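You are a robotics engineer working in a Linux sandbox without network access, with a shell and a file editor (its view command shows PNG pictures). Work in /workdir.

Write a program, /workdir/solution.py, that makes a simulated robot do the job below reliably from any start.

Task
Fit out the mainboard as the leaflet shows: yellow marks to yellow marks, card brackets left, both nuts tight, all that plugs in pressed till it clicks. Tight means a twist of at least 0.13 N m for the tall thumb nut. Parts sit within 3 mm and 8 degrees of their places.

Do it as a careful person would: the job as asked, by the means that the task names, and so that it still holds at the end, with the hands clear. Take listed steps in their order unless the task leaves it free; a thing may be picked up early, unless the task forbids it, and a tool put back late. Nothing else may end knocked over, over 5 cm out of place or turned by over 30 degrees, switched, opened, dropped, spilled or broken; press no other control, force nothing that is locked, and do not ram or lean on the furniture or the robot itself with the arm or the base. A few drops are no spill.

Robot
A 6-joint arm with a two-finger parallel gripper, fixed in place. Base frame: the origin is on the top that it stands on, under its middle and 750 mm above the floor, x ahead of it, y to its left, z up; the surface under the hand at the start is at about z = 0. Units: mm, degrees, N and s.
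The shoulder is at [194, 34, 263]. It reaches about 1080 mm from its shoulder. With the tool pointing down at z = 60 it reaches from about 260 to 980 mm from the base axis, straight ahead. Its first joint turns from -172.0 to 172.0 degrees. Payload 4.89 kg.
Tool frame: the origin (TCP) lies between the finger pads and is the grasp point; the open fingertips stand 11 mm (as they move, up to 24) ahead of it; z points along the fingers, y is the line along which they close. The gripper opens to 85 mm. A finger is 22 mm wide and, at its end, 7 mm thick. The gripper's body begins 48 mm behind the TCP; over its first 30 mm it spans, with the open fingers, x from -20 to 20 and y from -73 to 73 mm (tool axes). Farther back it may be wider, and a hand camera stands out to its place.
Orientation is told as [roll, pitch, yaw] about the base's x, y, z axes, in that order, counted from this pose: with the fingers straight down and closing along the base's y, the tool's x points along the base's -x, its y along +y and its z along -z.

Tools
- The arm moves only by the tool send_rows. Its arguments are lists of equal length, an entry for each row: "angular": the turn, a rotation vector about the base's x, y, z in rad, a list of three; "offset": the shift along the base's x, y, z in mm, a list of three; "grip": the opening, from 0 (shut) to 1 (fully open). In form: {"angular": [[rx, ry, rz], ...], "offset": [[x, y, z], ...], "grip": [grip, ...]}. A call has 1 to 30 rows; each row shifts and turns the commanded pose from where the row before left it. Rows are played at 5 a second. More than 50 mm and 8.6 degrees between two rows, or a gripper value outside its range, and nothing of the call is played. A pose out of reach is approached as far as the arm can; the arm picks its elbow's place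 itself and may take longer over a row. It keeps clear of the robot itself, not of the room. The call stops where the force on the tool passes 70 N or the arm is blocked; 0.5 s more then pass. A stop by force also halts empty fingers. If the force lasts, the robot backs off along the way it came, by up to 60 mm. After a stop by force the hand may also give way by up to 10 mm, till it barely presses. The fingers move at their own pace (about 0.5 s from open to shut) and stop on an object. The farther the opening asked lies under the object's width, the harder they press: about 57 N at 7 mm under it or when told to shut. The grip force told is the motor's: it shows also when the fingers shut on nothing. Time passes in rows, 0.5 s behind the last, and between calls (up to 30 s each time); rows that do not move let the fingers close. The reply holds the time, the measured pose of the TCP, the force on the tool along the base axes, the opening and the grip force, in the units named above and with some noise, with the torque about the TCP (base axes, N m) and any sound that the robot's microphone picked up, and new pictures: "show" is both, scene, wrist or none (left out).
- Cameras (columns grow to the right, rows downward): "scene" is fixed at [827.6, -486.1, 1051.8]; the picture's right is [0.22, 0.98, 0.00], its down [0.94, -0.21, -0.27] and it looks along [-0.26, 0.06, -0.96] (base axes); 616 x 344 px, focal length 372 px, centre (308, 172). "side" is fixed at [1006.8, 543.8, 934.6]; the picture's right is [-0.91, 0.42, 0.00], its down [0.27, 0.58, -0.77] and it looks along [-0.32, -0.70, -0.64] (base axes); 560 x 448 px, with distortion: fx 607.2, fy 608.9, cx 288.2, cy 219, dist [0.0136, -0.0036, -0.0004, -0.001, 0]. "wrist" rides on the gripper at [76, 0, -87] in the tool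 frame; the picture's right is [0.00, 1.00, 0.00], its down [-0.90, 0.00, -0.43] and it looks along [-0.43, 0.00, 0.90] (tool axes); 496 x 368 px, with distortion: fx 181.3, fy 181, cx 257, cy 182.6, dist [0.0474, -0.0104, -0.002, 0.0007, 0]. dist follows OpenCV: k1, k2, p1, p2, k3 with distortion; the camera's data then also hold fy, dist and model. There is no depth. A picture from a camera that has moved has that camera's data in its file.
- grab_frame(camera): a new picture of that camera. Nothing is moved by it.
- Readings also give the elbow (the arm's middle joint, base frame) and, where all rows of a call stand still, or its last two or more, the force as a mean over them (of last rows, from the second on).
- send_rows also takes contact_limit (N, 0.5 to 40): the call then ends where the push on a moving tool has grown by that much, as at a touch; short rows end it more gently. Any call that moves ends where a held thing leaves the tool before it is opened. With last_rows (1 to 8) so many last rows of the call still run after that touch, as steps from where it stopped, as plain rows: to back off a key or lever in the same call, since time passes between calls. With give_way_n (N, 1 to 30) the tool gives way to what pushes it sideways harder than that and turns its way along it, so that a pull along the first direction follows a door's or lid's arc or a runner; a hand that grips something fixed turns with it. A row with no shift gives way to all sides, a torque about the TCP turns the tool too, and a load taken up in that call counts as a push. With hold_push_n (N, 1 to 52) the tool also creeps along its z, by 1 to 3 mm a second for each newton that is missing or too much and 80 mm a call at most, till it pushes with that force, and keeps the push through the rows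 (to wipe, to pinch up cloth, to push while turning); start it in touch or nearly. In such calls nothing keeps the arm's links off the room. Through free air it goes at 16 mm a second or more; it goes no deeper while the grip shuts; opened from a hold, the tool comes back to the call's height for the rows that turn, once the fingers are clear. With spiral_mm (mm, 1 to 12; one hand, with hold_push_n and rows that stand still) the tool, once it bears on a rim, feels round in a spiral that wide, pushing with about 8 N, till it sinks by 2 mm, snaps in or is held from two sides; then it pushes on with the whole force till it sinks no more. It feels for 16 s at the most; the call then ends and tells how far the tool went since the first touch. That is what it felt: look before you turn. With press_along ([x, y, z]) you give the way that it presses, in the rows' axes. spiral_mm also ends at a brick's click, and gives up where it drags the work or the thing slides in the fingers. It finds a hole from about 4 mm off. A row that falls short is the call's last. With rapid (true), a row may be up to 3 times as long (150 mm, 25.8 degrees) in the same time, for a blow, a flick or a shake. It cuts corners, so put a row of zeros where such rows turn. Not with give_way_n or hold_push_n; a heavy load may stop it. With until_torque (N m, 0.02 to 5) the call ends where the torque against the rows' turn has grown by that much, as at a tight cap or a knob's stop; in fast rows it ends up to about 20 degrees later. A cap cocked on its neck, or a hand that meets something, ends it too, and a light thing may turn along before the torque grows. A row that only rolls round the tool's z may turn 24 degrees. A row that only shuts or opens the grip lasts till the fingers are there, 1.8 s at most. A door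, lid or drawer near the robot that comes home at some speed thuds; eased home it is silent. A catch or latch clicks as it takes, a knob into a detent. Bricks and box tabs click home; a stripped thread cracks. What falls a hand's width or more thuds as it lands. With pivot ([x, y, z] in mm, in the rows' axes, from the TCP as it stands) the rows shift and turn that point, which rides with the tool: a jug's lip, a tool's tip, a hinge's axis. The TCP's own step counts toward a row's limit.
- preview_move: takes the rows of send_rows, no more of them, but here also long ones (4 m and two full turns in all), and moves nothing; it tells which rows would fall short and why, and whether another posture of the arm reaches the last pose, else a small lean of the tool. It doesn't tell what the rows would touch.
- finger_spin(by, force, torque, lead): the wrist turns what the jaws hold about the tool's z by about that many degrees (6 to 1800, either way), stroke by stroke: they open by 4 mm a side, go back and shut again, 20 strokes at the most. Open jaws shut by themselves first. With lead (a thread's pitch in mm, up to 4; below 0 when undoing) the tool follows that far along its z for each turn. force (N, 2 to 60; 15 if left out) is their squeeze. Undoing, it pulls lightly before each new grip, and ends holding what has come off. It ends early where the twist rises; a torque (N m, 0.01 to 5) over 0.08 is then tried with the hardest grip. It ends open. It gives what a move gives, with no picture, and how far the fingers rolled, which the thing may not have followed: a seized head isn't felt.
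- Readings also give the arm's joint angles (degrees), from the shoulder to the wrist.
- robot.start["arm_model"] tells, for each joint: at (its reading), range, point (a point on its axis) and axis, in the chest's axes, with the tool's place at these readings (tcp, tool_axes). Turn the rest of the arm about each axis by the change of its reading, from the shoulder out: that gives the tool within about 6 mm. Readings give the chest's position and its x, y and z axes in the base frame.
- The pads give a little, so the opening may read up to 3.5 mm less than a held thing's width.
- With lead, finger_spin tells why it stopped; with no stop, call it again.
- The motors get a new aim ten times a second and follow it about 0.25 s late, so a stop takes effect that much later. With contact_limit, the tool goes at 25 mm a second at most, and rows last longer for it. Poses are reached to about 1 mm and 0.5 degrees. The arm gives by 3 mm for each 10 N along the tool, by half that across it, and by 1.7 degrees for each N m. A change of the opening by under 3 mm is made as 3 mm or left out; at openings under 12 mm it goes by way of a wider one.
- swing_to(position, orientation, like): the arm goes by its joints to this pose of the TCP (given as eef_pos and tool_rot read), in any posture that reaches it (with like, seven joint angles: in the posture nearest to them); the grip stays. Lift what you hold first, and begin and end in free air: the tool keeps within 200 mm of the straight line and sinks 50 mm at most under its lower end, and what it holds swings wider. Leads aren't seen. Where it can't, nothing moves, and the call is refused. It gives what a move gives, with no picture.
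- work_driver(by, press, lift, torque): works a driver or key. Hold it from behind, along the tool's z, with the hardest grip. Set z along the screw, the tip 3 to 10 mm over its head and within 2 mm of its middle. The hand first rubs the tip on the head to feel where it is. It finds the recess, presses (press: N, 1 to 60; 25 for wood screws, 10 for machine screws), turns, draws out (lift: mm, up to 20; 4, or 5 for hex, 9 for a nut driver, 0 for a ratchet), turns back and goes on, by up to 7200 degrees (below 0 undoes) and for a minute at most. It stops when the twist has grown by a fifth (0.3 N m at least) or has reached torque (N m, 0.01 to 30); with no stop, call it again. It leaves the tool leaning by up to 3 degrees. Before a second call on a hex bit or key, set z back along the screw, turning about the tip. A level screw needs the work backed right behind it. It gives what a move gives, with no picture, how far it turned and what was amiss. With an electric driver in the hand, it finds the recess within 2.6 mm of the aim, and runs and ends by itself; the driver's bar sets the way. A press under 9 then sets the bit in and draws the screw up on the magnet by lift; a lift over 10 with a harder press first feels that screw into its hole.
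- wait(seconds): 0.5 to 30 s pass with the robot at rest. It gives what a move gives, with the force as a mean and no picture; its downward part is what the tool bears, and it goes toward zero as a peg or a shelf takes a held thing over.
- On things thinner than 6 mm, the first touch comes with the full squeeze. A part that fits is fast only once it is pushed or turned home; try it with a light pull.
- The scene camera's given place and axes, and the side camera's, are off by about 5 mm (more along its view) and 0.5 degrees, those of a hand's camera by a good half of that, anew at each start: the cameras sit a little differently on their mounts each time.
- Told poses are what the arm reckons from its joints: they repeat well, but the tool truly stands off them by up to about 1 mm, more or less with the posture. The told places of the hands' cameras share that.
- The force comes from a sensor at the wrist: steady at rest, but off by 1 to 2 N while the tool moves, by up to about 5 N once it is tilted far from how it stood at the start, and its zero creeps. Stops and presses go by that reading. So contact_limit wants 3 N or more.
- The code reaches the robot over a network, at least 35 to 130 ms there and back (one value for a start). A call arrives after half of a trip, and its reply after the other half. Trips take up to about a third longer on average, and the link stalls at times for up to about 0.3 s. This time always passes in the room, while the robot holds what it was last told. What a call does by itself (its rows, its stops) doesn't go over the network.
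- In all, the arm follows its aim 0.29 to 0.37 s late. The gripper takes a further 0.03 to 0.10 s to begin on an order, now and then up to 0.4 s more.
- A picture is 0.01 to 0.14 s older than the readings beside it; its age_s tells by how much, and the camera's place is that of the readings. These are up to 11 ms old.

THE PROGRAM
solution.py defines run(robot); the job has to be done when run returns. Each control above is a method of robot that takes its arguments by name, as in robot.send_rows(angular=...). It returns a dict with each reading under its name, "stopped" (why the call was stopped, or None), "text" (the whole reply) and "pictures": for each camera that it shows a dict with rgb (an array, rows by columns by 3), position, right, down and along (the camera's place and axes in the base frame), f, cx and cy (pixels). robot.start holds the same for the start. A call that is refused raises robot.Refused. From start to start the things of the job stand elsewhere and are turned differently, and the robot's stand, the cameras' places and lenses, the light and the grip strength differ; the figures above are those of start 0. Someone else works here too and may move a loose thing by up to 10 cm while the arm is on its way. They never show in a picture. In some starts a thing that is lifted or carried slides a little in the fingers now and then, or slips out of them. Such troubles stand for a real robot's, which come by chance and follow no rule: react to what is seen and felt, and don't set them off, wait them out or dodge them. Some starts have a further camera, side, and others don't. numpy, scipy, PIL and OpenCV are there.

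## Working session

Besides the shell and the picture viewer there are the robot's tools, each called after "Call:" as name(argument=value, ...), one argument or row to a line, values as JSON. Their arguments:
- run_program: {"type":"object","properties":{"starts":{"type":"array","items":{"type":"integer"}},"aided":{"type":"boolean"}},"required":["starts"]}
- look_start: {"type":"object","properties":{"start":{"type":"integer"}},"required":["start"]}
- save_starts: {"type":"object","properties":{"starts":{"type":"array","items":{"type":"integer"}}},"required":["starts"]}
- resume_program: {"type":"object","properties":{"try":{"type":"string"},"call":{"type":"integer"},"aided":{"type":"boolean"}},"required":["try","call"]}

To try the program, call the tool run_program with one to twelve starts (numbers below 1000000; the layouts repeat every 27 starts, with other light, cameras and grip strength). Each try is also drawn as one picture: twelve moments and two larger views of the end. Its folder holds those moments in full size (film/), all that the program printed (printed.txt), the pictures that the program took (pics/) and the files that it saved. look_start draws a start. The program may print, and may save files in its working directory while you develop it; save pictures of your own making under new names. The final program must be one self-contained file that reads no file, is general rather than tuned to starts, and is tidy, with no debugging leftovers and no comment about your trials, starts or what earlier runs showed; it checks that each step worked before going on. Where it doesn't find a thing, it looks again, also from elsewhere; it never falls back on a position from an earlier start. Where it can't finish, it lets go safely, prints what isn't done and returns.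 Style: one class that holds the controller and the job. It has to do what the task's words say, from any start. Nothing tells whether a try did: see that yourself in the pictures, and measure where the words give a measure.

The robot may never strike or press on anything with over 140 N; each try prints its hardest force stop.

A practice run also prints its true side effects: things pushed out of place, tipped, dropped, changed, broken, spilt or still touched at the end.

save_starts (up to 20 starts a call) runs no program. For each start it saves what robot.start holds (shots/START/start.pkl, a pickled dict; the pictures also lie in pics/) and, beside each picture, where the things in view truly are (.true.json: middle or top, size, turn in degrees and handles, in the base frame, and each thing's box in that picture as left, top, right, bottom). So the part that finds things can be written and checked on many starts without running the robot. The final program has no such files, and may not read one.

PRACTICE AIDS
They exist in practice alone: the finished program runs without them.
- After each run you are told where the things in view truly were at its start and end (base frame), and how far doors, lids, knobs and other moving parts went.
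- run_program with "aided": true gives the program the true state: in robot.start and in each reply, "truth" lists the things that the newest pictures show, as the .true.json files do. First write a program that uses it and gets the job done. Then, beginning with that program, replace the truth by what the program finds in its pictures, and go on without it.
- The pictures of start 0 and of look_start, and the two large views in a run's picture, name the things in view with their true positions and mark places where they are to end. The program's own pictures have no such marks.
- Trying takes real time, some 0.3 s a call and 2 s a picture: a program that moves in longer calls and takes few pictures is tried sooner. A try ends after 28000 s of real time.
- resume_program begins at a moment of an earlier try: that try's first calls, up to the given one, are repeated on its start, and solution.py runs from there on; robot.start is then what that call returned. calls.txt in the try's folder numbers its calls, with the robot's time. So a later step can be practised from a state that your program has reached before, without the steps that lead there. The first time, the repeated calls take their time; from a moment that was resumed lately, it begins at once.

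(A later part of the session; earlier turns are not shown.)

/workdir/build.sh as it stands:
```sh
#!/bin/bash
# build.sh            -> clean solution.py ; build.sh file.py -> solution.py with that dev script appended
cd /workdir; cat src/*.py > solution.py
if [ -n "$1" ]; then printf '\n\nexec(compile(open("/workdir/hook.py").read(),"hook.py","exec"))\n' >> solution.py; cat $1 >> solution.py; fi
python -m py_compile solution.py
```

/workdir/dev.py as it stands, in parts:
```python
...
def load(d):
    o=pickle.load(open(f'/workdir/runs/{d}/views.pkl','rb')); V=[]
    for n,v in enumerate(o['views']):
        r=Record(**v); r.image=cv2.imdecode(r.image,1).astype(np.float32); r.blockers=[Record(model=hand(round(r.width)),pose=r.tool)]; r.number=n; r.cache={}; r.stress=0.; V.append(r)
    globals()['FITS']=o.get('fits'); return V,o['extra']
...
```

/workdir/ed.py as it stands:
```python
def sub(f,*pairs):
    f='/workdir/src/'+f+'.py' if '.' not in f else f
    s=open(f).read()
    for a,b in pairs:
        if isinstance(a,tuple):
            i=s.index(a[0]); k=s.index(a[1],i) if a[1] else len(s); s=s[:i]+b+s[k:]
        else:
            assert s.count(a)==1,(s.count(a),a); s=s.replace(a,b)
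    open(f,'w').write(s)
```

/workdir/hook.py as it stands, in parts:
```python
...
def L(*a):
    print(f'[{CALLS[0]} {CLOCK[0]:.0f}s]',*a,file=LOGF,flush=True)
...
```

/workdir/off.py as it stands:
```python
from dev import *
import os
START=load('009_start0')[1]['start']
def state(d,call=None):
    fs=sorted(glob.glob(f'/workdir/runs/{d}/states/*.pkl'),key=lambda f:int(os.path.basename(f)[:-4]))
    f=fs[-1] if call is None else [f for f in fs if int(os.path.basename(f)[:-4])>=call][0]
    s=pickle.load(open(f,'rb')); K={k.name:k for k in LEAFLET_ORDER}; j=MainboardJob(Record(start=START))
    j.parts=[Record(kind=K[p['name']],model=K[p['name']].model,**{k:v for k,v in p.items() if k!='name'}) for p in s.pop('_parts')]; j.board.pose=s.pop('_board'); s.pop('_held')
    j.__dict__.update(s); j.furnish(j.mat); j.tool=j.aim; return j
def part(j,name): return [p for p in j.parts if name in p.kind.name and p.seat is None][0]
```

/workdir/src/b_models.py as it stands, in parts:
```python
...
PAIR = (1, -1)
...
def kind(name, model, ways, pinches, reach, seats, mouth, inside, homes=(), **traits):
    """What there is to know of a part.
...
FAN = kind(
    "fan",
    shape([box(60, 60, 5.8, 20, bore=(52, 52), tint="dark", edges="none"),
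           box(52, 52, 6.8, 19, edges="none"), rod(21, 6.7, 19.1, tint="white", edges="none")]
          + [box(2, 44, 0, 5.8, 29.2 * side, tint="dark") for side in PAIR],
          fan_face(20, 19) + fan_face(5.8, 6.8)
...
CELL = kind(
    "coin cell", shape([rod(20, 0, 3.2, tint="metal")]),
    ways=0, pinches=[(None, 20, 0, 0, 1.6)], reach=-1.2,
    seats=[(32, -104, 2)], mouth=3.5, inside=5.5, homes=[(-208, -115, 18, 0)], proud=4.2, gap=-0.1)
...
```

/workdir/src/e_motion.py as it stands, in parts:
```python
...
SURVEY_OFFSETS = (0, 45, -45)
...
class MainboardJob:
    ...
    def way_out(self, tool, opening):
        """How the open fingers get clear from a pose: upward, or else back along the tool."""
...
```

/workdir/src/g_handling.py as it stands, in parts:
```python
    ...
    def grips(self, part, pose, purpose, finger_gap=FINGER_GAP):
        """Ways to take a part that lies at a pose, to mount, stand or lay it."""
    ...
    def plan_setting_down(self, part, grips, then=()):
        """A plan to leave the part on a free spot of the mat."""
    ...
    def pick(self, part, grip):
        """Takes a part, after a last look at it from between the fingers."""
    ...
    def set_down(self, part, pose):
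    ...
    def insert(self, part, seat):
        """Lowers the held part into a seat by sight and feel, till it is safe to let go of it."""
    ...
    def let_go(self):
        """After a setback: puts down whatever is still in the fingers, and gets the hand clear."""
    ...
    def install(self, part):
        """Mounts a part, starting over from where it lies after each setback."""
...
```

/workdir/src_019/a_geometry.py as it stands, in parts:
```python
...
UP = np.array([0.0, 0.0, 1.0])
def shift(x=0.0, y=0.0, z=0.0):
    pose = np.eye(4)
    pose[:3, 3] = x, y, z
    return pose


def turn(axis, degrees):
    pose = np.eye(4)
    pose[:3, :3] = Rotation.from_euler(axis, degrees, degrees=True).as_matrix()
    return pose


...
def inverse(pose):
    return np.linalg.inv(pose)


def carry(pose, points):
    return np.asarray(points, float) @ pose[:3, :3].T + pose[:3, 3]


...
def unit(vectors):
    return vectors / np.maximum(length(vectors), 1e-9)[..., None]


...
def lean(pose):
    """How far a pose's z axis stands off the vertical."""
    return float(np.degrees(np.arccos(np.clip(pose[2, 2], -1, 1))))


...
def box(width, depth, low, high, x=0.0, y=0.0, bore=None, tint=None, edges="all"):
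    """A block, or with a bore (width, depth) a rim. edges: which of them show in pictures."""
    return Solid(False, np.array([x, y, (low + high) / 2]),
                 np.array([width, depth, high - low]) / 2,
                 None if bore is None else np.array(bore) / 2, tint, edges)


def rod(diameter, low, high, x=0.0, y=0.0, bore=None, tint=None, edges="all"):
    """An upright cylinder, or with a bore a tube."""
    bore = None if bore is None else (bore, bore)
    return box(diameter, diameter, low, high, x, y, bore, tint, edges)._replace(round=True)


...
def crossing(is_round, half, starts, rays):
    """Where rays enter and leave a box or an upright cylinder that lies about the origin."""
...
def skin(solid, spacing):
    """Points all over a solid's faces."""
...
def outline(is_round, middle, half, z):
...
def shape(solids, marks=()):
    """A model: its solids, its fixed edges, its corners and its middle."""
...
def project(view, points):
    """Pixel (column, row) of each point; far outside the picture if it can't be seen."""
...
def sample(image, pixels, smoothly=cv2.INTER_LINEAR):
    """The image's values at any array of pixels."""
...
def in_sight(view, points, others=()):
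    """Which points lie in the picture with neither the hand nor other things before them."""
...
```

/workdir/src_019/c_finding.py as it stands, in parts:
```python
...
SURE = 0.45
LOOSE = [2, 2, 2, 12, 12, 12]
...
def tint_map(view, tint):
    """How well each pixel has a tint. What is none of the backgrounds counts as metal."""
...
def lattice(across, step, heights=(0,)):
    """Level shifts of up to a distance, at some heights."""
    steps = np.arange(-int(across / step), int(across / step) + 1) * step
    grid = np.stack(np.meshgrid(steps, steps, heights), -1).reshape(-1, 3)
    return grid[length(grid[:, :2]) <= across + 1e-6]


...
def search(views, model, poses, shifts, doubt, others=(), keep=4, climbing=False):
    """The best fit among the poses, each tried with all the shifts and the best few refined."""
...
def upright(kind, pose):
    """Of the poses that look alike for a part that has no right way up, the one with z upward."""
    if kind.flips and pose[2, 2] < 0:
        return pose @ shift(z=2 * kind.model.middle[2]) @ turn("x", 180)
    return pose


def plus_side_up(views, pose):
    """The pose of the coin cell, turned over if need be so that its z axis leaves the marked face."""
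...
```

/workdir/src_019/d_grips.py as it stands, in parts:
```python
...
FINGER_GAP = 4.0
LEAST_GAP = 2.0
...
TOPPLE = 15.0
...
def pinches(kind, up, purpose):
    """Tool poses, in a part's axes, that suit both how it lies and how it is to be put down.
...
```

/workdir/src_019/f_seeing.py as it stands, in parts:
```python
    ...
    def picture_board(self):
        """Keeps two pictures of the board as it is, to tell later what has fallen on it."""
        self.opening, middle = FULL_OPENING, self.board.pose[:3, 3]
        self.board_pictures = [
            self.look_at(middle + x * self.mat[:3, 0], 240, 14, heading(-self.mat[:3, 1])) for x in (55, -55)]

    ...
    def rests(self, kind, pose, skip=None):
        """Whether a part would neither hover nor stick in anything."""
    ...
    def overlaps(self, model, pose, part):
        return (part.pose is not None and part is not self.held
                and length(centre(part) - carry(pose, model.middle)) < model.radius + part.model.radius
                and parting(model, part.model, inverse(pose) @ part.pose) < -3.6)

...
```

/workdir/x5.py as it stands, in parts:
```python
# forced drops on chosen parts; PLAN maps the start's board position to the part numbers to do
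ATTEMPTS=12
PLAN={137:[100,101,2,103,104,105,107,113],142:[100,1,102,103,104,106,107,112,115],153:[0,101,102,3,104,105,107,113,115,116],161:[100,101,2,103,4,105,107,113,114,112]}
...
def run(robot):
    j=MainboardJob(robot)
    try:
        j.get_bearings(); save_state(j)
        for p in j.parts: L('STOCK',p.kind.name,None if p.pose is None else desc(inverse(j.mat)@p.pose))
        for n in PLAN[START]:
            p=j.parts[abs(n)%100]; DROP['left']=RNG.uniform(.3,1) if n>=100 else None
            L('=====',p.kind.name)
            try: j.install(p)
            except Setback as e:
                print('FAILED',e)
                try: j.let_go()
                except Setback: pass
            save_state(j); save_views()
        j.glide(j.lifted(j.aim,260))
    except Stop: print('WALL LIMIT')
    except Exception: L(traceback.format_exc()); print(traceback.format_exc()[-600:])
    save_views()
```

```bash
cd /workdir; export OMP_NUM_THREADS=1; cp src_019/b_models.py src/b_models.py; cat > tmp/e1.py <<'E'
import sys; sys.path.insert(0,'/workdir')
from ed import sub
sub('b_models',
(('def blade_marks():','def kind(name'),''),
(('''    shape([box(60, 60, 5.8, 20, tint="dark")''','''    ways=2, pinches=[("x", 60, 0, 0, 13)'''),
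'''    shape([box(60, 60, 5.8, 20, tint="dark"), rod(21, 5.75, 20.05, tint="white", edges="none")]
          + [box(2, 44, 0, 5.8, 29.2 * side, edges="none") for side in PAIR],
          [outline(True, (0, 0), (27.8,), z) for z in (5.7, 20.1)]),
'''))
sub('c_finding',
('def keep_roll(','''def skirts_found(views, pose):
    """Of the poses in which the fan's frame looks the same, the one that has its skirts right.

    One of the seven white blades points to a skirt, and the skirts show dark beside the frame.
    """
    frame, _, *skirts = FAN.model.solids
    points = np.vstack([skin(skirt, 1.5) for skirt in skirts])

    def blades(pose):
        total = 0.0
        for view in views:
            facing = unit(carry(inverse(pose), view.pose[:3, 3]) - frame.middle)[2]
            ring = outline(True, (0, 0), (20,), frame.middle[2] + 3.7 * np.sign(facing))[:, :3]
            shades = sample(view.image, project(view, carry(pose, ring))).mean(-1)
            total += abs(facing) * shades @ np.cos(7 * np.arctan2(ring[:, 1], ring[:, 0]))
        return total

    def darkness(pose):
        found = [np.full(20, 0.5)]
        for view in views:
            rays = points - carry(inverse(pose), view.pose[:3, 3])
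            enter, leave = crossing(False, frame.half + 0.8, points - frame.middle, rays)
            beside = carry(pose, points[enter > leave])
            found.append(sample(tint_map(view, "dark"), project(view, beside[in_sight(view, beside)])))
        return np.concatenate(found).mean()

    pose = max((pose @ turn("z", yaw) for yaw in range(0, 360, 90)), key=blades)
    return max(pose, pose @ shift(*2 * frame.middle) @ turn("x", 180), key=darkness)


def keep_roll('''))
E
python tmp/e1.py; ./build.sh; cat > t30.py <<'E'
from dev import *
import dev, builtins
LOG=[]
def mx(*a,**k):
    if getattr(k.get('key'),'__name__','') in('blades','darkness'):
        c=list(a[0]) if len(a)==1 else list(a); LOG.append(np.round([k['key'](p) for p in c],2 if len(c)==2 else -1)); return builtins.max(c,**k)
    return builtins.max(*a,**k)
skirts_found.__globals__['max']=mx
for d in sys.argv[1:]:
  for d in sorted(glob.glob(f'runs/{d}')):
    d=d[5:]; V,x=load(d); F=dev.FITS; n=0
    for k,f in enumerate(F):
        if f['kind']=='fan' and len(f['views'])>=3 and (f['merit'] or 0)>.44 and n<7:
            vs=[V[n] for n in f['views']]; LOG.clear(); n+=1
            g=search(vs,FAN.model,[f['pose']],lattice(2,1,(-1,0,1)),LOOSE); P=skirts_found(vs,g.pose)
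            print(d[4:],k,f'lean {lean(f["pose"]):.0f}>{lean(P):.0f} m{f["merit"]:.2f}>{g.merit:.2f}',*LOG,flush=True)
E
python t30.py '019*' '018*'
```

```text
start137 10 lean 0>1 m0.66>0.64 [ 5840.  1000. -5840. -1000.] [0.65 0.03]
start137 144 lean 25>25 m0.58>0.59 [ 4640.  -710. -4640.   710.] [0.75 0.56]
start137 145 lean 25>25 m0.57>0.57 [ 5310. -1060. -5310.  1060.] [0.71 0.57]
start137 149 lean 2>3 m0.53>0.52 [ 8080. -1380. -8080.  1380.] [0.56 0.4 ]
start137 150 lean 2>3 m0.54>0.52 [-1370. -8080.  1370.  8080.] [0.56 0.41]
start137 151 lean 2>3 m0.54>0.52 [-1360. -8080.  1360.  8080.] [0.56 0.43]
start137 155 lean 1>1 m0.54>0.52 [ 7970. -1090. -7970.  1090.] [0.74 0.43]
start142 10 lean 0>2 m0.64>0.48 [ 4230.   610. -4230.  -610.] [0.91 0.03]
start142 156 lean 1>1 m0.65>0.66 [-7440.  -750.  7440.   750.] [0.77 0.06]
start142 159 lean 1>1 m0.66>0.67 [-6450. -1050.  6450.  1050.] [0.81 0.14]
start142 171 lean 1>1 m0.63>0.63 [-6590. -1160.  6590.  1160.] [0.88 0.07]
start142 172 lean 1>1 m0.69>0.69 [-6360.  -890.  6360.   890.] [0.91 0.3 ]
start153 10 lean 0>1 m0.61>0.56 [ 4510.   670. -4510.  -670.] [0.4  0.08]
start153 144 lean 90>89 m0.48>0.40 [-20.  -0.  20.   0.] [0.38 0.34]
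start153 145 lean 89>89 m0.45>0.41 [-30.  10.  30. -10.] [0.38 0.31]
start153 147 lean 90>89 m0.46>0.43 [-10. -30.  10.  30.] [0.38 0.32]
start153 153 lean 1>1 m0.68>0.67 [ -940.  6340.   940. -6340.] [0.94 0.03]
start153 157 lean 1>1 m0.55>0.54 [-1490.  8580.  1490. -8580.] [0.88 0.19]
start153 158 lean 1>1 m0.55>0.54 [-1480.  8580.  1480. -8580.] [0.88 0.19]
start161 10 lean 0>1 m0.64>0.64 [ 4830.   790. -4830.  -790.] [0.83 0.03]
start161 136 lean 8>7 m0.61>0.56 [ 8140.  1750. -8140. -1750.] [0.42 0.19]
start109 10 lean 0>2 m0.63>0.58 [ 5290.   680. -5290.  -680.] [0.94 0.14]
start114 10 lean 0>1 m0.66>0.59 [ 3810.   490. -3810.  -490.] [0.7  0.04]
start121 10 lean 0>6 m0.66>0.56 [ 5260.   640. -5260.  -640.] [0.36 0.06]
start130 10 lean 0>1 m0.64>0.63 [ 5590.  1210. -5590. -1210.] [0.74 0.03]
```

```bash
cd /workdir; export OMP_NUM_THREADS=1; cat > tmp/e1.py <<'E'
import sys; sys.path.insert(0,'/workdir')
from ed import sub
sub('b_models',('29.2 * side, edges="none") for side in PAIR]','29.2 * side) for side in PAIR]'))
sub('c_finding',
(('    frame, _, *skirts = FAN.model.solids','    def blades(pose):'),
'''    frame, _, *skirts = FAN.model.solids
    x, y, z = np.meshgrid((-29.2, 29.2), np.arange(-30, 30.1, 1), np.arange(-5, 5.8, 0.5))
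    points = np.stack([x, y, z], -1).reshape(-1, 3)
    depth = np.maximum(np.abs(points[:, 1]) - skirts[0].half[1], -points[:, 2])

'''),
(('    def darkness(pose):','    pose = max((pose @ turn("z", yaw) for yaw in range(0, 360, 90)), key=blades)'),
'''    def darkness(pose):
        total = 0.0
        for view in views:
            rays = points - carry(inverse(pose), view.pose[:3, 3])
            enter, leave = crossing(False, frame.half + 0.8, points - frame.middle, rays)
            beside = (enter > leave) & in_sight(view, carry(pose, points))
            shades = np.log(sample(view.image, project(view, carry(pose, points))).max(-1) + 10)
            on, off = shades[beside & (depth < -1)], shades[beside & (depth > 2)]
            if len(on) > 20:
                total += len(on) * (np.median(off) - np.median(on)) / 300
        return total

'''))
E
python tmp/e1.py; ./build.sh; python t30.py '019*' '018*'
```

```text
start137 10 lean 0>0 m0.66>0.64 [ 5820.  1030. -5820. -1030.] [0.18 0.02]
start137 144 lean 25>155 m0.58>0.56 [ 4640.  -720. -4640.   720.] [0.   1.42]
start137 145 lean 25>155 m0.57>0.55 [ 5300. -1060. -5300.  1060.] [0.   1.42]
start137 149 lean 2>178 m0.53>0.50 [ 8000. -1510. -8000.  1510.] [0.   0.68]
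start137 150 lean 2>177 m0.54>0.52 [-1380. -8080.  1380.  8080.] [0.   0.62]
start137 151 lean 2>177 m0.54>0.52 [-1380. -8090.  1380.  8090.] [0.   0.62]
start137 155 lean 1>176 m0.54>0.51 [ 8090.  -930. -8090.   930.] [0.   0.47]
start142 10 lean 0>2 m0.64>0.47 [ 3970.   650. -3970.  -650.] [0.23 0.01]
start142 156 lean 1>179 m0.65>0.64 [-7440.  -730.  7440.   730.] [0.   0.02]
start142 159 lean 1>179 m0.66>0.66 [-6450. -1060.  6450.  1060.] [0.   0.04]
start142 171 lean 1>179 m0.63>0.62 [-6570. -1220.  6570.  1220.] [0.   0.01]
start142 172 lean 1>179 m0.69>0.68 [-6360.  -870.  6360.   870.] [0.   0.05]
start153 10 lean 0>2 m0.61>0.55 [ 4640.   540. -4640.  -540.] [0.23 0.21]
start153 144 lean 90>92 m0.48>0.40 [-40. -10.  40.  10.] [ 0.55 -1.17]
start153 145 lean 89>88 m0.45>0.38 [-20.  10.  20. -10.] [ 0.51 -1.26]
start153 147 lean 90>89 m0.46>0.38 [ -0. -20.   0.  20.] [ 0.43 -1.53]
start153 153 lean 1>179 m0.68>0.66 [ -950.  6330.   950. -6330.] [0.   0.03]
start153 157 lean 1>179 m0.55>0.53 [-1500.  8580.  1500. -8580.] [0.   0.02]
start153 158 lean 1>179 m0.55>0.53 [-1510.  8580.  1510. -8580.] [0.   0.02]
start161 10 lean 0>1 m0.64>0.63 [ 4810.   760. -4810.  -760.] [ 0.17 -0.  ]
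start161 136 lean 8>8 m0.61>0.54 [ 8150.  1710. -8150. -1710.] [ 0.   -0.03]
start109 10 lean 0>2 m0.63>0.58 [ 5290.   640. -5290.  -640.] [ 0.13 -0.01]
start114 10 lean 0>1 m0.66>0.59 [ 3780.   500. -3780.  -500.] [0.1  0.02]
start121 10 lean 0>173 m0.66>0.55 [ 5160.   790. -5160.  -790.] [0.06 0.22]
start130 10 lean 0>1 m0.64>0.61 [ 5550.  1200. -5550. -1200.] [0.21 0.01]
```

```bash
cd /workdir; export OMP_NUM_THREADS=1; cat > tmp/e1.py <<'E'
import sys; sys.path.insert(0,'/workdir')
from ed import sub
sub('c_finding',
(('def skirts_found(','def keep_roll('),
'''def skirts_found(views, pose):
    """Of the poses in which the fan's frame looks the same, the one that has its skirts right.

    One of the seven white blades points to a skirt. Skirts that stand up show dark beside the frame.
    """
    frame, _, skirt, _ = FAN.model.solids
    points = np.stack(np.meshgrid((-29.2, 29.2), np.arange(-30, 31), np.arange(-5, 5.8, 0.5)), -1).reshape(-1, 3)
    outside = np.maximum(np.abs(points[:, 1]) - skirt.half[1], -points[:, 2])

    def blades(pose):
        total = 0.0
        for view in views:
            facing = unit(carry(inverse(pose), view.pose[:3, 3]) - frame.middle)[2]
            ring = outline(True, (0, 0), (20,), frame.middle[2] + 3.7 * np.sign(facing))[:, :3]
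            shades = sample(view.image, project(view, carry(pose, ring))).mean(-1)
            total += abs(facing) * shades @ np.cos(7 * np.arctan2(ring[:, 1], ring[:, 0]))
        return total

    def skirts(pose):
        total, count = 0.0, 100
        for view in views:
            rays = points - carry(inverse(pose), view.pose[:3, 3])
            enter, leave = crossing(False, frame.half + 0.8, points - frame.middle, rays)
            beside = (enter > leave) & in_sight(view, carry(pose, points))
            shades = np.log(sample(view.image, project(view, carry(pose, points))).max(-1) + 10)
            on, off = shades[beside & (outside < -1)], shades[beside & (outside > 2)]
            if min(len(on), len(off)) > 20:
                total, count = total + len(on) * (np.median(off) - np.median(on)), count + len(on)
        return total / count + 0.06 * pose[2, 2]

    pose = max((pose @ turn("z", yaw) for yaw in range(0, 360, 90)), key=blades)
    return max(pose, pose @ shift(*2 * frame.middle) @ turn("x", 180), key=skirts)


'''))
E
python tmp/e1.py; ./build.sh; sed -i "s/'darkness'/'skirts'/; s/n<7/n<12 and k>20/" t30.py; python t30.py '019*'
```

```text
start137 144 lean 25>155 m0.58>0.56 [ 4640.  -720. -4640.   720.] [0.05 0.85]
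start137 145 lean 25>155 m0.57>0.55 [ 5300. -1060. -5300.  1060.] [0.05 0.84]
start137 149 lean 2>178 m0.53>0.50 [ 8000. -1510. -8000.  1510.] [0.06 0.47]
start137 150 lean 2>177 m0.54>0.52 [-1380. -8080.  1380.  8080.] [0.06 0.48]
start137 151 lean 2>177 m0.54>0.52 [-1380. -8090.  1380.  8090.] [0.06 0.48]
start137 155 lean 1>176 m0.54>0.51 [ 8090.  -930. -8090.   930.] [0.06 0.34]
start137 156 lean 1>176 m0.53>0.51 [ 8090.  -940. -8090.   940.] [0.06 0.34]
start137 157 lean 3>176 m0.54>0.52 [ 8090.  -970. -8090.   970.] [0.06 0.34]
start137 161 lean 2>178 m0.53>0.51 [ 6890. -1300. -6890.  1300.] [0.06 0.41]
start137 162 lean 2>178 m0.53>0.52 [ 1320.  6890. -1320. -6890.] [0.06 0.41]
start137 163 lean 2>178 m0.53>0.51 [ 7230. -1200. -7230.  1200.] [0.06 0.44]
start137 168 lean 1>179 m0.55>0.52 [ 7390. -1380. -7390.  1380.] [0.06 0.35]
start142 156 lean 1>1 m0.65>0.64 [-7440.  -730.  7440.   730.] [ 0.06 -0.04]
start142 159 lean 1>1 m0.66>0.66 [-6450. -1060.  6450.  1060.] [ 0.06 -0.03]
start142 171 lean 1>1 m0.63>0.62 [-6570. -1220.  6570.  1220.] [ 0.06 -0.05]
start142 172 lean 1>1 m0.69>0.68 [-6360.  -870.  6360.   870.] [ 0.06 -0.  ]
start153 144 lean 90>92 m0.48>0.40 [-40. -10.  40.  10.] [ 0.12 -0.4 ]
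start153 145 lean 89>88 m0.45>0.38 [-20.  10.  20. -10.] [ 0.13 -0.39]
start153 147 lean 90>89 m0.46>0.38 [ -0. -20.   0.  20.] [ 0.11 -0.45]
start153 153 lean 1>1 m0.68>0.66 [ -950.  6330.   950. -6330.] [ 0.06 -0.04]
start153 157 lean 1>1 m0.55>0.53 [-1500.  8580.  1500. -8580.] [ 0.06 -0.03]
start153 158 lean 1>1 m0.55>0.53 [-1510.  8580.  1510. -8580.] [ 0.06 -0.03]
start153 159 lean 1>1 m0.55>0.53 [ 1500. -8580. -1500.  8580.] [ 0.06 -0.03]
start153 163 lean 1>1 m0.55>0.52 [-1300.  8470.  1300. -8470.] [ 0.06 -0.04]
start153 164 lean 1>1 m0.55>0.52 [-1320.  8470.  1320. -8470.] [ 0.06 -0.04]
start153 165 lean 1>1 m0.55>0.52 [-1320.  8470.  1320. -8470.] [ 0.06 -0.04]
start153 169 lean 1>1 m0.53>0.52 [-1350.  8410.  1350. -8410.] [ 0.06 -0.06]
start153 170 lean 1>1 m0.53>0.52 [-1350.  8410.  1350. -8410.] [ 0.06 -0.06]
start161 136 lean 8>8 m0.61>0.54 [ 8150.  1710. -8150. -1710.] [ 0.06 -0.08]
```

```bash
cd /workdir; export OMP_NUM_THREADS=1; cat > tmp/e1.py <<'E'
import sys; sys.path.insert(0,'/workdir')
from ed import sub
sub('f_seeing',
(('        twin = any(self.overlaps(kind.model, fit.pose, other)','        if kind.play and not fit.known and lean(part.pose) < 15:'),
'''        pose = (plus_side_up(fit.views, fit.pose) if kind is CELL
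                else skirts_found(fit.views, fit.pose) if kind is FAN else upright(kind, fit.pose))
        twin = any(self.overlaps(kind.model, pose, other) for other in self.parts
                   if other.kind is kind and other is not part)
        if twin or fit.merit < (SURE - 0.03 if self.rests(kind, pose, part) else SURE + 0.2):
            part.pose = None
            return 0.0
        part.pose = pose
'''))
E
python tmp/e1.py
python - <<'E'
s=open('/workdir/x5.py').read()
import re
s=re.sub(r"PLAN=\{.*\}\n","PLAN={170:[200,117,114],175:[212,213,118,108],180:[0,1,2,3,4,207,119],185:[200,1,2,3,204,107]}\nWALL[0]=60*60\n",s)
s=s.replace("import sys\n",'''import sys
FLIP=[False]; _tops=tops
def tops(kind,frame,up,purpose):
    if FLIP[0] and purpose=='lay' and abs(up[2])<.5: return [-UP]
    return _tops(kind,frame,up,purpose)
def flip(j,p):
    global TOPPLE
    FLIP[0]=True; TOPPLE=-25.
    try:
        j.picture_board()
        for _ in range(3):
            if p.pose is None or lean(p.pose)>150: break
            g=[g for gap in (FINGER_GAP,LEAST_GAP) for g in j.grips(p,p.pose,'lay',gap) if j.way_out(p.pose@g.pose,g.opening).room>.3]
            plan=j.plan_setting_down(p,g)
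            if not plan: L('NO FLIP PLAN',len(g)); break
            j.pick(p,plan.grip); j.set_down(p,plan.goal.pose)
    except Setback: j.let_go()
    FLIP[0]=False; TOPPLE=15.; L('FLIPPED',None if p.pose is None else lean(p.pose)); p.pose=None
''')
s=s.replace("DROP['left']=RNG.uniform(.3,1) if n>=100 else None","DROP['left']=RNG.uniform(.3,1) if 100<=n<200 else None")
s=s.replace("            try: j.install(p)\n","            if n>=200: flip(j,p)\n            try: j.install(p)\n")
s=s.replace("ATTEMPTS=12","ATTEMPTS=8; SURVEY_OFFSETS=(0,)")
open('/workdir/x7.py','w').write(s)
E
./build.sh x7.py; cat > tmp/o.py <<'E'
import sys; sys.path.insert(0,'/workdir')
import dev
from off import *
j=state('019_start137',0)
G=pinches.__globals__; _t=G['tops']; G['TOPPLE']=-25.
for n in (0,12,13,7,4):
    p=j.parts[n]; g=[g for gap in (4,2) for g in j.grips(p,p.pose,'lay',gap) if j.way_out(p.pose@g.pose,g.opening).room>.3]; plan=j.plan_setting_down(p,g); print(p.kind.name,len(g),plan and lean(plan.goal.pose))
E
./build.sh; python tmp/o.py
```

```text
processor 0 None
coin cell 0 None
chipset cooler 66 89.99999999999999
fan 62 89.99999999999999
heat sink 40 89.99999999999999
```

```bash
cd /workdir && ls && cat build.sh && wc -l src/*.py solution.py && cat x7.py && cat hook.py
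```

```text
__pycache__
ba.py
ba1.py
build.sh
cal.pkl
cal6.pkl
d6.py
dev.py
dr.py
ed.py
fake.py
fuzz.py
hook.py
lg.py
m1.py
m2.py
m3.py
m4.py
m5.py
m6.py
m7.py
m8.py
mkdrops.py
off.py
pfit.py
phys.py
pics
rect.py
rend.py
runs
sf.py
sheet.py
shots
solution.py
src
src_013
src_014
src_015
src_016
src_018
src_019
start0
sumr.py
sv.py
t1.py
t10.py
t11.py
t12.py
t13.py
t14.py
t15.py
t16.py
t17.py
t18.py
t19.py
t2.py
t20.py
t21.py
t22.py
t23.py
t24.py
t25.py
t26.py
t27.py
t28.py
t29.py
t3.py
t30.py
t31.py
t4.py
t5.py
t6.py
t7.py
t8.py
t9.py
tmp
up.py
v
x1.py
x2.py
x3.py
x4.py
x5.py
x6.py
x7.py
xlib.py
#!/bin/bash
# build.sh            -> clean solution.py ; build.sh file.py -> solution.py with that dev script appended
cd /workdir; cat src/*.py > solution.py
if [ -n "$1" ]; then printf '\n\nexec(compile(open("/workdir/hook.py").read(),"hook.py","exec"))\n' >> solution.py; cat $1 >> solution.py; fi
python -m py_compile solution.py
   397 src/a_geometry.py
   233 src/b_models.py
   453 src/c_finding.py
   147 src/d_grips.py
   189 src/e_motion.py
   325 src/f_seeing.py
   506 src/g_handling.py
  2250 solution.py
  4500 total
# forced drops on chosen parts; PLAN maps the start's board position to the part numbers to do
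ATTEMPTS=8; SURVEY_OFFSETS=(0,)
PLAN={170:[200,117,114],175:[212,213,118,108],180:[0,1,2,3,4,207,119],185:[200,1,2,3,204,107]}
WALL[0]=60*60
import os
START=int(os.getcwd().split('start')[-1]); RNG=np.random.default_rng(START)
DROP=dict(left=None)
_follow=MainboardJob.follow
def follow(self,poses,rest=0,show='none',**k):
    poses=list(poses)
    if DROP['left'] is not None and self.held and not k and sys._getframe(2).f_code.co_name=='travel' and len(poses)>2 and 'set_down' not in [f.name for f in traceback.extract_stack()]:
        n=max(1,min(int(DROP['left']*len(poses)),len(poses)-2)); DROP['left']=None
        path=[self.aim]+poses[:n+2]; rows=np.array([difference(a,b) for a,b in zip(path,path[1:])]); g=[self.opening/85]*n+[min(self.width+9,85)/85]*2
        for a in range(0,len(rows),30): r=self.note(self.robot.send_rows(angular=np.radians(rows[a:a+30,3:]).tolist(),offset=rows[a:a+30,:3].tolist(),grip=g[a:a+30],show='none'))
        self.aim=self.tool; _follow(self,[],rest=1); L('FORCED DROP',self.held.kind.name,carry(inverse(self.mat)@self.tool@self.held.in_hand,self.held.model.middle).round())
        r=_follow(self,[],rest=2); r['stopped']='the held thing left the tool'; return r
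    return _follow(self,poses,rest,show,**k)
MainboardJob.follow=follow
import sys
FLIP=[False]; _tops=tops
def tops(kind,frame,up,purpose):
    if FLIP[0] and purpose=='lay' and abs(up[2])<.5: return [-UP]
    return _tops(kind,frame,up,purpose)
def flip(j,p):
    global TOPPLE
    FLIP[0]=True; TOPPLE=-25.
    try:
        j.picture_board()
        for _ in range(3):
            if p.pose is None or lean(p.pose)>150: break
            g=[g for gap in (FINGER_GAP,LEAST_GAP) for g in j.grips(p,p.pose,'lay',gap) if j.way_out(p.pose@g.pose,g.opening).room>.3]
            plan=j.plan_setting_down(p,g)
            if not plan: L('NO FLIP PLAN',len(g)); break
            j.pick(p,plan.grip); j.set_down(p,plan.goal.pose)
    except Setback: j.let_go()
    FLIP[0]=False; TOPPLE=15.; L('FLIPPED',None if p.pose is None else lean(p.pose)); p.pose=None
def run(robot):
    j=MainboardJob(robot)
    try:
        j.get_bearings(); save_state(j)
        for p in j.parts: L('STOCK',p.kind.name,None if p.pose is None else desc(inverse(j.mat)@p.pose))
        for n in PLAN[START]:
            p=j.parts[abs(n)%100]; DROP['left']=RNG.uniform(.3,1) if 100<=n<200 else None
            L('=====',p.kind.name)
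            if n>=200: flip(j,p)
            try: j.install(p)
            except Setback as e:
                print('FAILED',e)
                try: j.let_go()
                except Setback: pass
            save_state(j); save_views()
        j.glide(j.lifted(j.aim,260))
    except Stop: print('WALL LIMIT')
    except Exception: L(traceback.format_exc()); print(traceback.format_exc()[-600:])
    save_views()
# dev only: records views, logs fits and stops, keeps the job's state for resuming
import pickle, time, json, os, traceback
VIEWS=[]; T0=time.time(); LOGF=open('log.txt','w'); CALLS=[0]; CLOCK=[0]; JOB=[None]
def L(*a):
    print(f'[{CALLS[0]} {CLOCK[0]:.0f}s]',*a,file=LOGF,flush=True)
def desc(T): return f"{np.round(T[:3,3],2)} yaw {heading(T[:3,0]):.1f} lean {lean(T):.1f}"
def dd(a,b): return np.round(difference(a,b),2).tolist()
np.set_printoptions(suppress=True,linewidth=200)
def mname(m): return ([k.name for k in LEAFLET_ORDER if k.model is m]+['board' if m is BOARD else 'other'])[0]
def rel():
    j=JOB[0]; P=getattr(j,'_place',None)
    if P is None or not j.held: return ''
    d=difference(P,j.tool@j.held.in_hand); return f'REL {d[:3].round(2)} {d[3:].round(1)}'
WALL=[100*60]
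class Stop(BaseException): pass
class Spy:
    def __init__(s,r): s.r=r; s.start=r.start; s.Refused=r.Refused; s.truth=r.start.get('truth')
    def __getattr__(s,n):
        def call(**k):
            CALLS[0]+=1
            if time.time()-T0>WALL[0]: raise Stop()
            try: r=getattr(s.r,n)(**k)
            except s.Refused as e: L('REFUSED',n,e); raise
            CLOCK[0]=r.get('clock',0)
            o={a:b for a,b in k.items() if a not in('angular','offset','grip','show','press_along')}
            extra={a:b for a,b in r.items() if a not in s.start and a not in('stopped','text','pictures','truth')}
            if 'eef_pos' in r and (o or r.get('stopped') or extra):
                JOB[0].note(r); L('  ',n if n!='send_rows' else '',o,'->',r.get('stopped'),rel() or r['eef_pos'],'F',r['wrist_force'],'T',r['ft_torque'],'w',r['grip_width'],extra or '')
                if n=='finger_spin': L(r['text'][:600].replace('\n',' | '))
            if r.get('truth'): s.truth=r['truth']
            s.last=r
            return r
        return call
_look=MainboardJob.look_from
def _hooked(self,tool):
    v=_look(self,tool); VIEWS.append(dict(tag=getattr(self,'tag',''),told=v.told,pose=v.pose,tool=v.tool,width=self.width,focal=v.focal,centre=v.centre,distortion=v.distortion,image=cv2.imencode('.png',np.clip(v.image,0,255).astype(np.uint8))[1],call=CALLS[0],poses=[p.pose for p in self.parts],board=self.board.pose,mat=self.mat,truth=self.robot.truth)); v.number=len(VIEWS)-1
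    return v
MainboardJob.look_from=_hooked
FITS=[]; DEPTH=[0]
_search,_fit=search,fit_edges
def _logfit(w,views,model,start,f):
    ns=[getattr(v,'number',-1) for v in views]; FITS.append(dict(kind=mname(model),views=ns,pose=f.pose,start=start,score=f.score,merit=getattr(f,'merit',None),who=w))
    L('    ',w,len(FITS)-1,mname(model),'v',ns[:4],f'score {f.score:.2f} seen {f.seen:.0f}',f'merit {f.merit:.2f} e{f.edges:.2f} c{f.colours:.2f}' if hasattr(f,'merit') else '',dd(start@shift(*model.middle),f.pose@shift(*model.middle)),f'lean {lean(f.pose):.1f}')
def search(views,model,poses,*a,**k):
    DEPTH[0]+=1
    try: f=_search(views,model,poses,*a,**k)
    finally: DEPTH[0]-=1
    if not DEPTH[0]: _logfit('search',views,model,poses[0],f)
    return f
def fit_edges(views,model,pose,*a,**k):
    f=_fit(views,model,pose,*a,**k)
    if not DEPTH[0]: _logfit('fit',views,model,pose,f)
    return f
_cal=calibrate
def calibrate(*a):
    DEPTH[0]+=1; c=_cal(*a); DEPTH[0]-=1; L('calibrated',round(c.score,2),dd(np.eye(4),c.mount),desc(c.pose)); return c
def _trace(name,show,after=None):
    f=getattr(MainboardJob,name)
    def g(self,*a,**k):
        if show: L('>',name,show(self,*a,**k))
        r=f(self,*a,**k)
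        if after: L('<',name,after(self,r,*a,**k))
        return r
    setattr(MainboardJob,name,g)
def tru(j,p):
    t=[t for t in j.robot.truth or [] if t['name']==p.kind.name]
    if not t or p.pose is None: return ''
    t=min(t,key=lambda t:length(t['centre']-centre(p))); return f"TRUE-EST {(t['centre']-centre(p)).round(1)} tilt {t['tilt']} yaw {t['yaw']} (est {heading(p.pose[:3,0]):.0f})"
def _ins(j,p,seat): j._place=j.board.pose@seat; return ''
def _rel(j): s=rel(); j._place=None; return s+f' w {j.width}'
_trace('pick',lambda j,p,g:f'{p.kind.name} at {carry(inverse(j.mat),centre(p)).round(1)} lean {lean(p.pose):.0f} tilt {180-lean(p.pose@g.pose):.0f} {"ROUGH " if g.rough else ""}w {g.width:.1f} area {len(pad_contact(p.model,g.pose,g.width))/4:.0f} room {g.room:.1f}',lambda j,r,p,g:f'w {j.width} of {g.width} {tru(j,p)}')
_trace('set_down',lambda j,p,P:f'at {carry(inverse(j.mat),P[:3,3]).round(1)} lean {lean(P):.0f} w {j.width}')
_trace('mount_part',lambda j,p,s:f'tilt {180-lean(j.board.pose@s@inverse(p.in_hand)):.0f} w {j.width} seat {s[:2,3]} spin {heading(s[:3,0]):.0f}')
_trace('insert',_ins); _trace('release',_rel); _trace('press_home',lambda j,p:f'seat z {p.pose[2,3]:.2f} top+tip {p.pose[2,3]+p.model.corners[:,2].max()+fingertip(0):.2f}',lambda j,r,p:f'height {r:.2f} clicked {j.clicked}')
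_trace('line_up',None,lambda j,r,p,g:rel()); _trace('let_go',lambda j:f'held {j.held and j.held.kind.name} w {j.width}'); _trace('find_again',lambda j,p:p.kind.name)
_trace('sits',None,lambda j,r,p,s:f'{r} clicked {j.clicked} {tru(j,p)}'); _trace('is_caught',None,lambda j,r:r); _trace('tighten',None,lambda j,r,*a:r)
_trace('inspect',lambda j,p,P,known=False:f'{p.kind.name} at {carry(inverse(j.mat)@P,p.model.middle).round(1)} lean {lean(P):.0f} known {known}',lambda j,r,p,*a,**k:f'{r:.2f} '+(f'lean {lean(p.pose):.0f} '+tru(j,p) if r else ''))
_trace('shove',lambda j,p:p.kind.name); _trace('make_sure',None,lambda j,r,p,*a:f'HOME {tru(j,p)}'); _trace('look_under',lambda j,*a:'')
_trace('plan_for',None,lambda j,r,p:f'cpu {time.process_time():.0f}')
_fih=fit_in_hand
def fit_in_hand(view,model,pose,*a,**k):
    DEPTH[0]+=1
    try: f=_fih(view,model,pose,*a,**k)
    finally: DEPTH[0]-=1
    _logfit('inhand',[view],model,pose,f); return f
_psu=plus_side_up
def plus_side_up(views,pose):
    r=_psu(views,pose); L('plus side up',lean(r)<90); return r
_init=Setback.__init__
def _sb(self,*a): L('SETBACK',*a); _init(self,*a)
Setback.__init__=_sb
_ji=MainboardJob.__init__
def _jinit(self,robot): JOB[0]=self; _ji(self,Spy(robot))
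MainboardJob.__init__=_jinit
def save_state(j):
    d={k:v for k,v in j.__dict__.items() if k not in('robot','parts','fixtures','board','held','tool','width','force','board_pictures')}
    d['_parts']=[{k:v for k,v in p.__dict__.items() if k not in('kind','model')}|{'name':p.kind.name} for p in j.parts]; d['_board']=j.board.pose
    d['_held']=[k for k,p in enumerate(j.parts) if p is j.held]
    os.makedirs('states',exist_ok=True); pickle.dump(d,open(f'states/{CALLS[0]}.pkl','wb')); L('STATE',CALLS[0],f'wall {time.time()-T0:.0f}s cpu {time.process_time():.0f}s')
def load_state(j,f):
    d=pickle.load(open(f,'rb')); K={k.name:k for k in LEAFLET_ORDER}; CALLS[0]=int(os.path.basename(f)[:-4])
    j.parts=[Record(kind=K[p['name']],model=K[p['name']].model,**{k:v for k,v in p.items() if k!='name'}) for p in d.pop('_parts')]; j.board.pose=d.pop('_board')
    for k in d.pop('_held'): j.held=j.parts[k]
    j.__dict__.update(d); j.furnish(j.mat)
def save_views(extra=None):
    pickle.dump(dict(views=VIEWS,extra=extra,fits=FITS),open('views.pkl','wb'))
```

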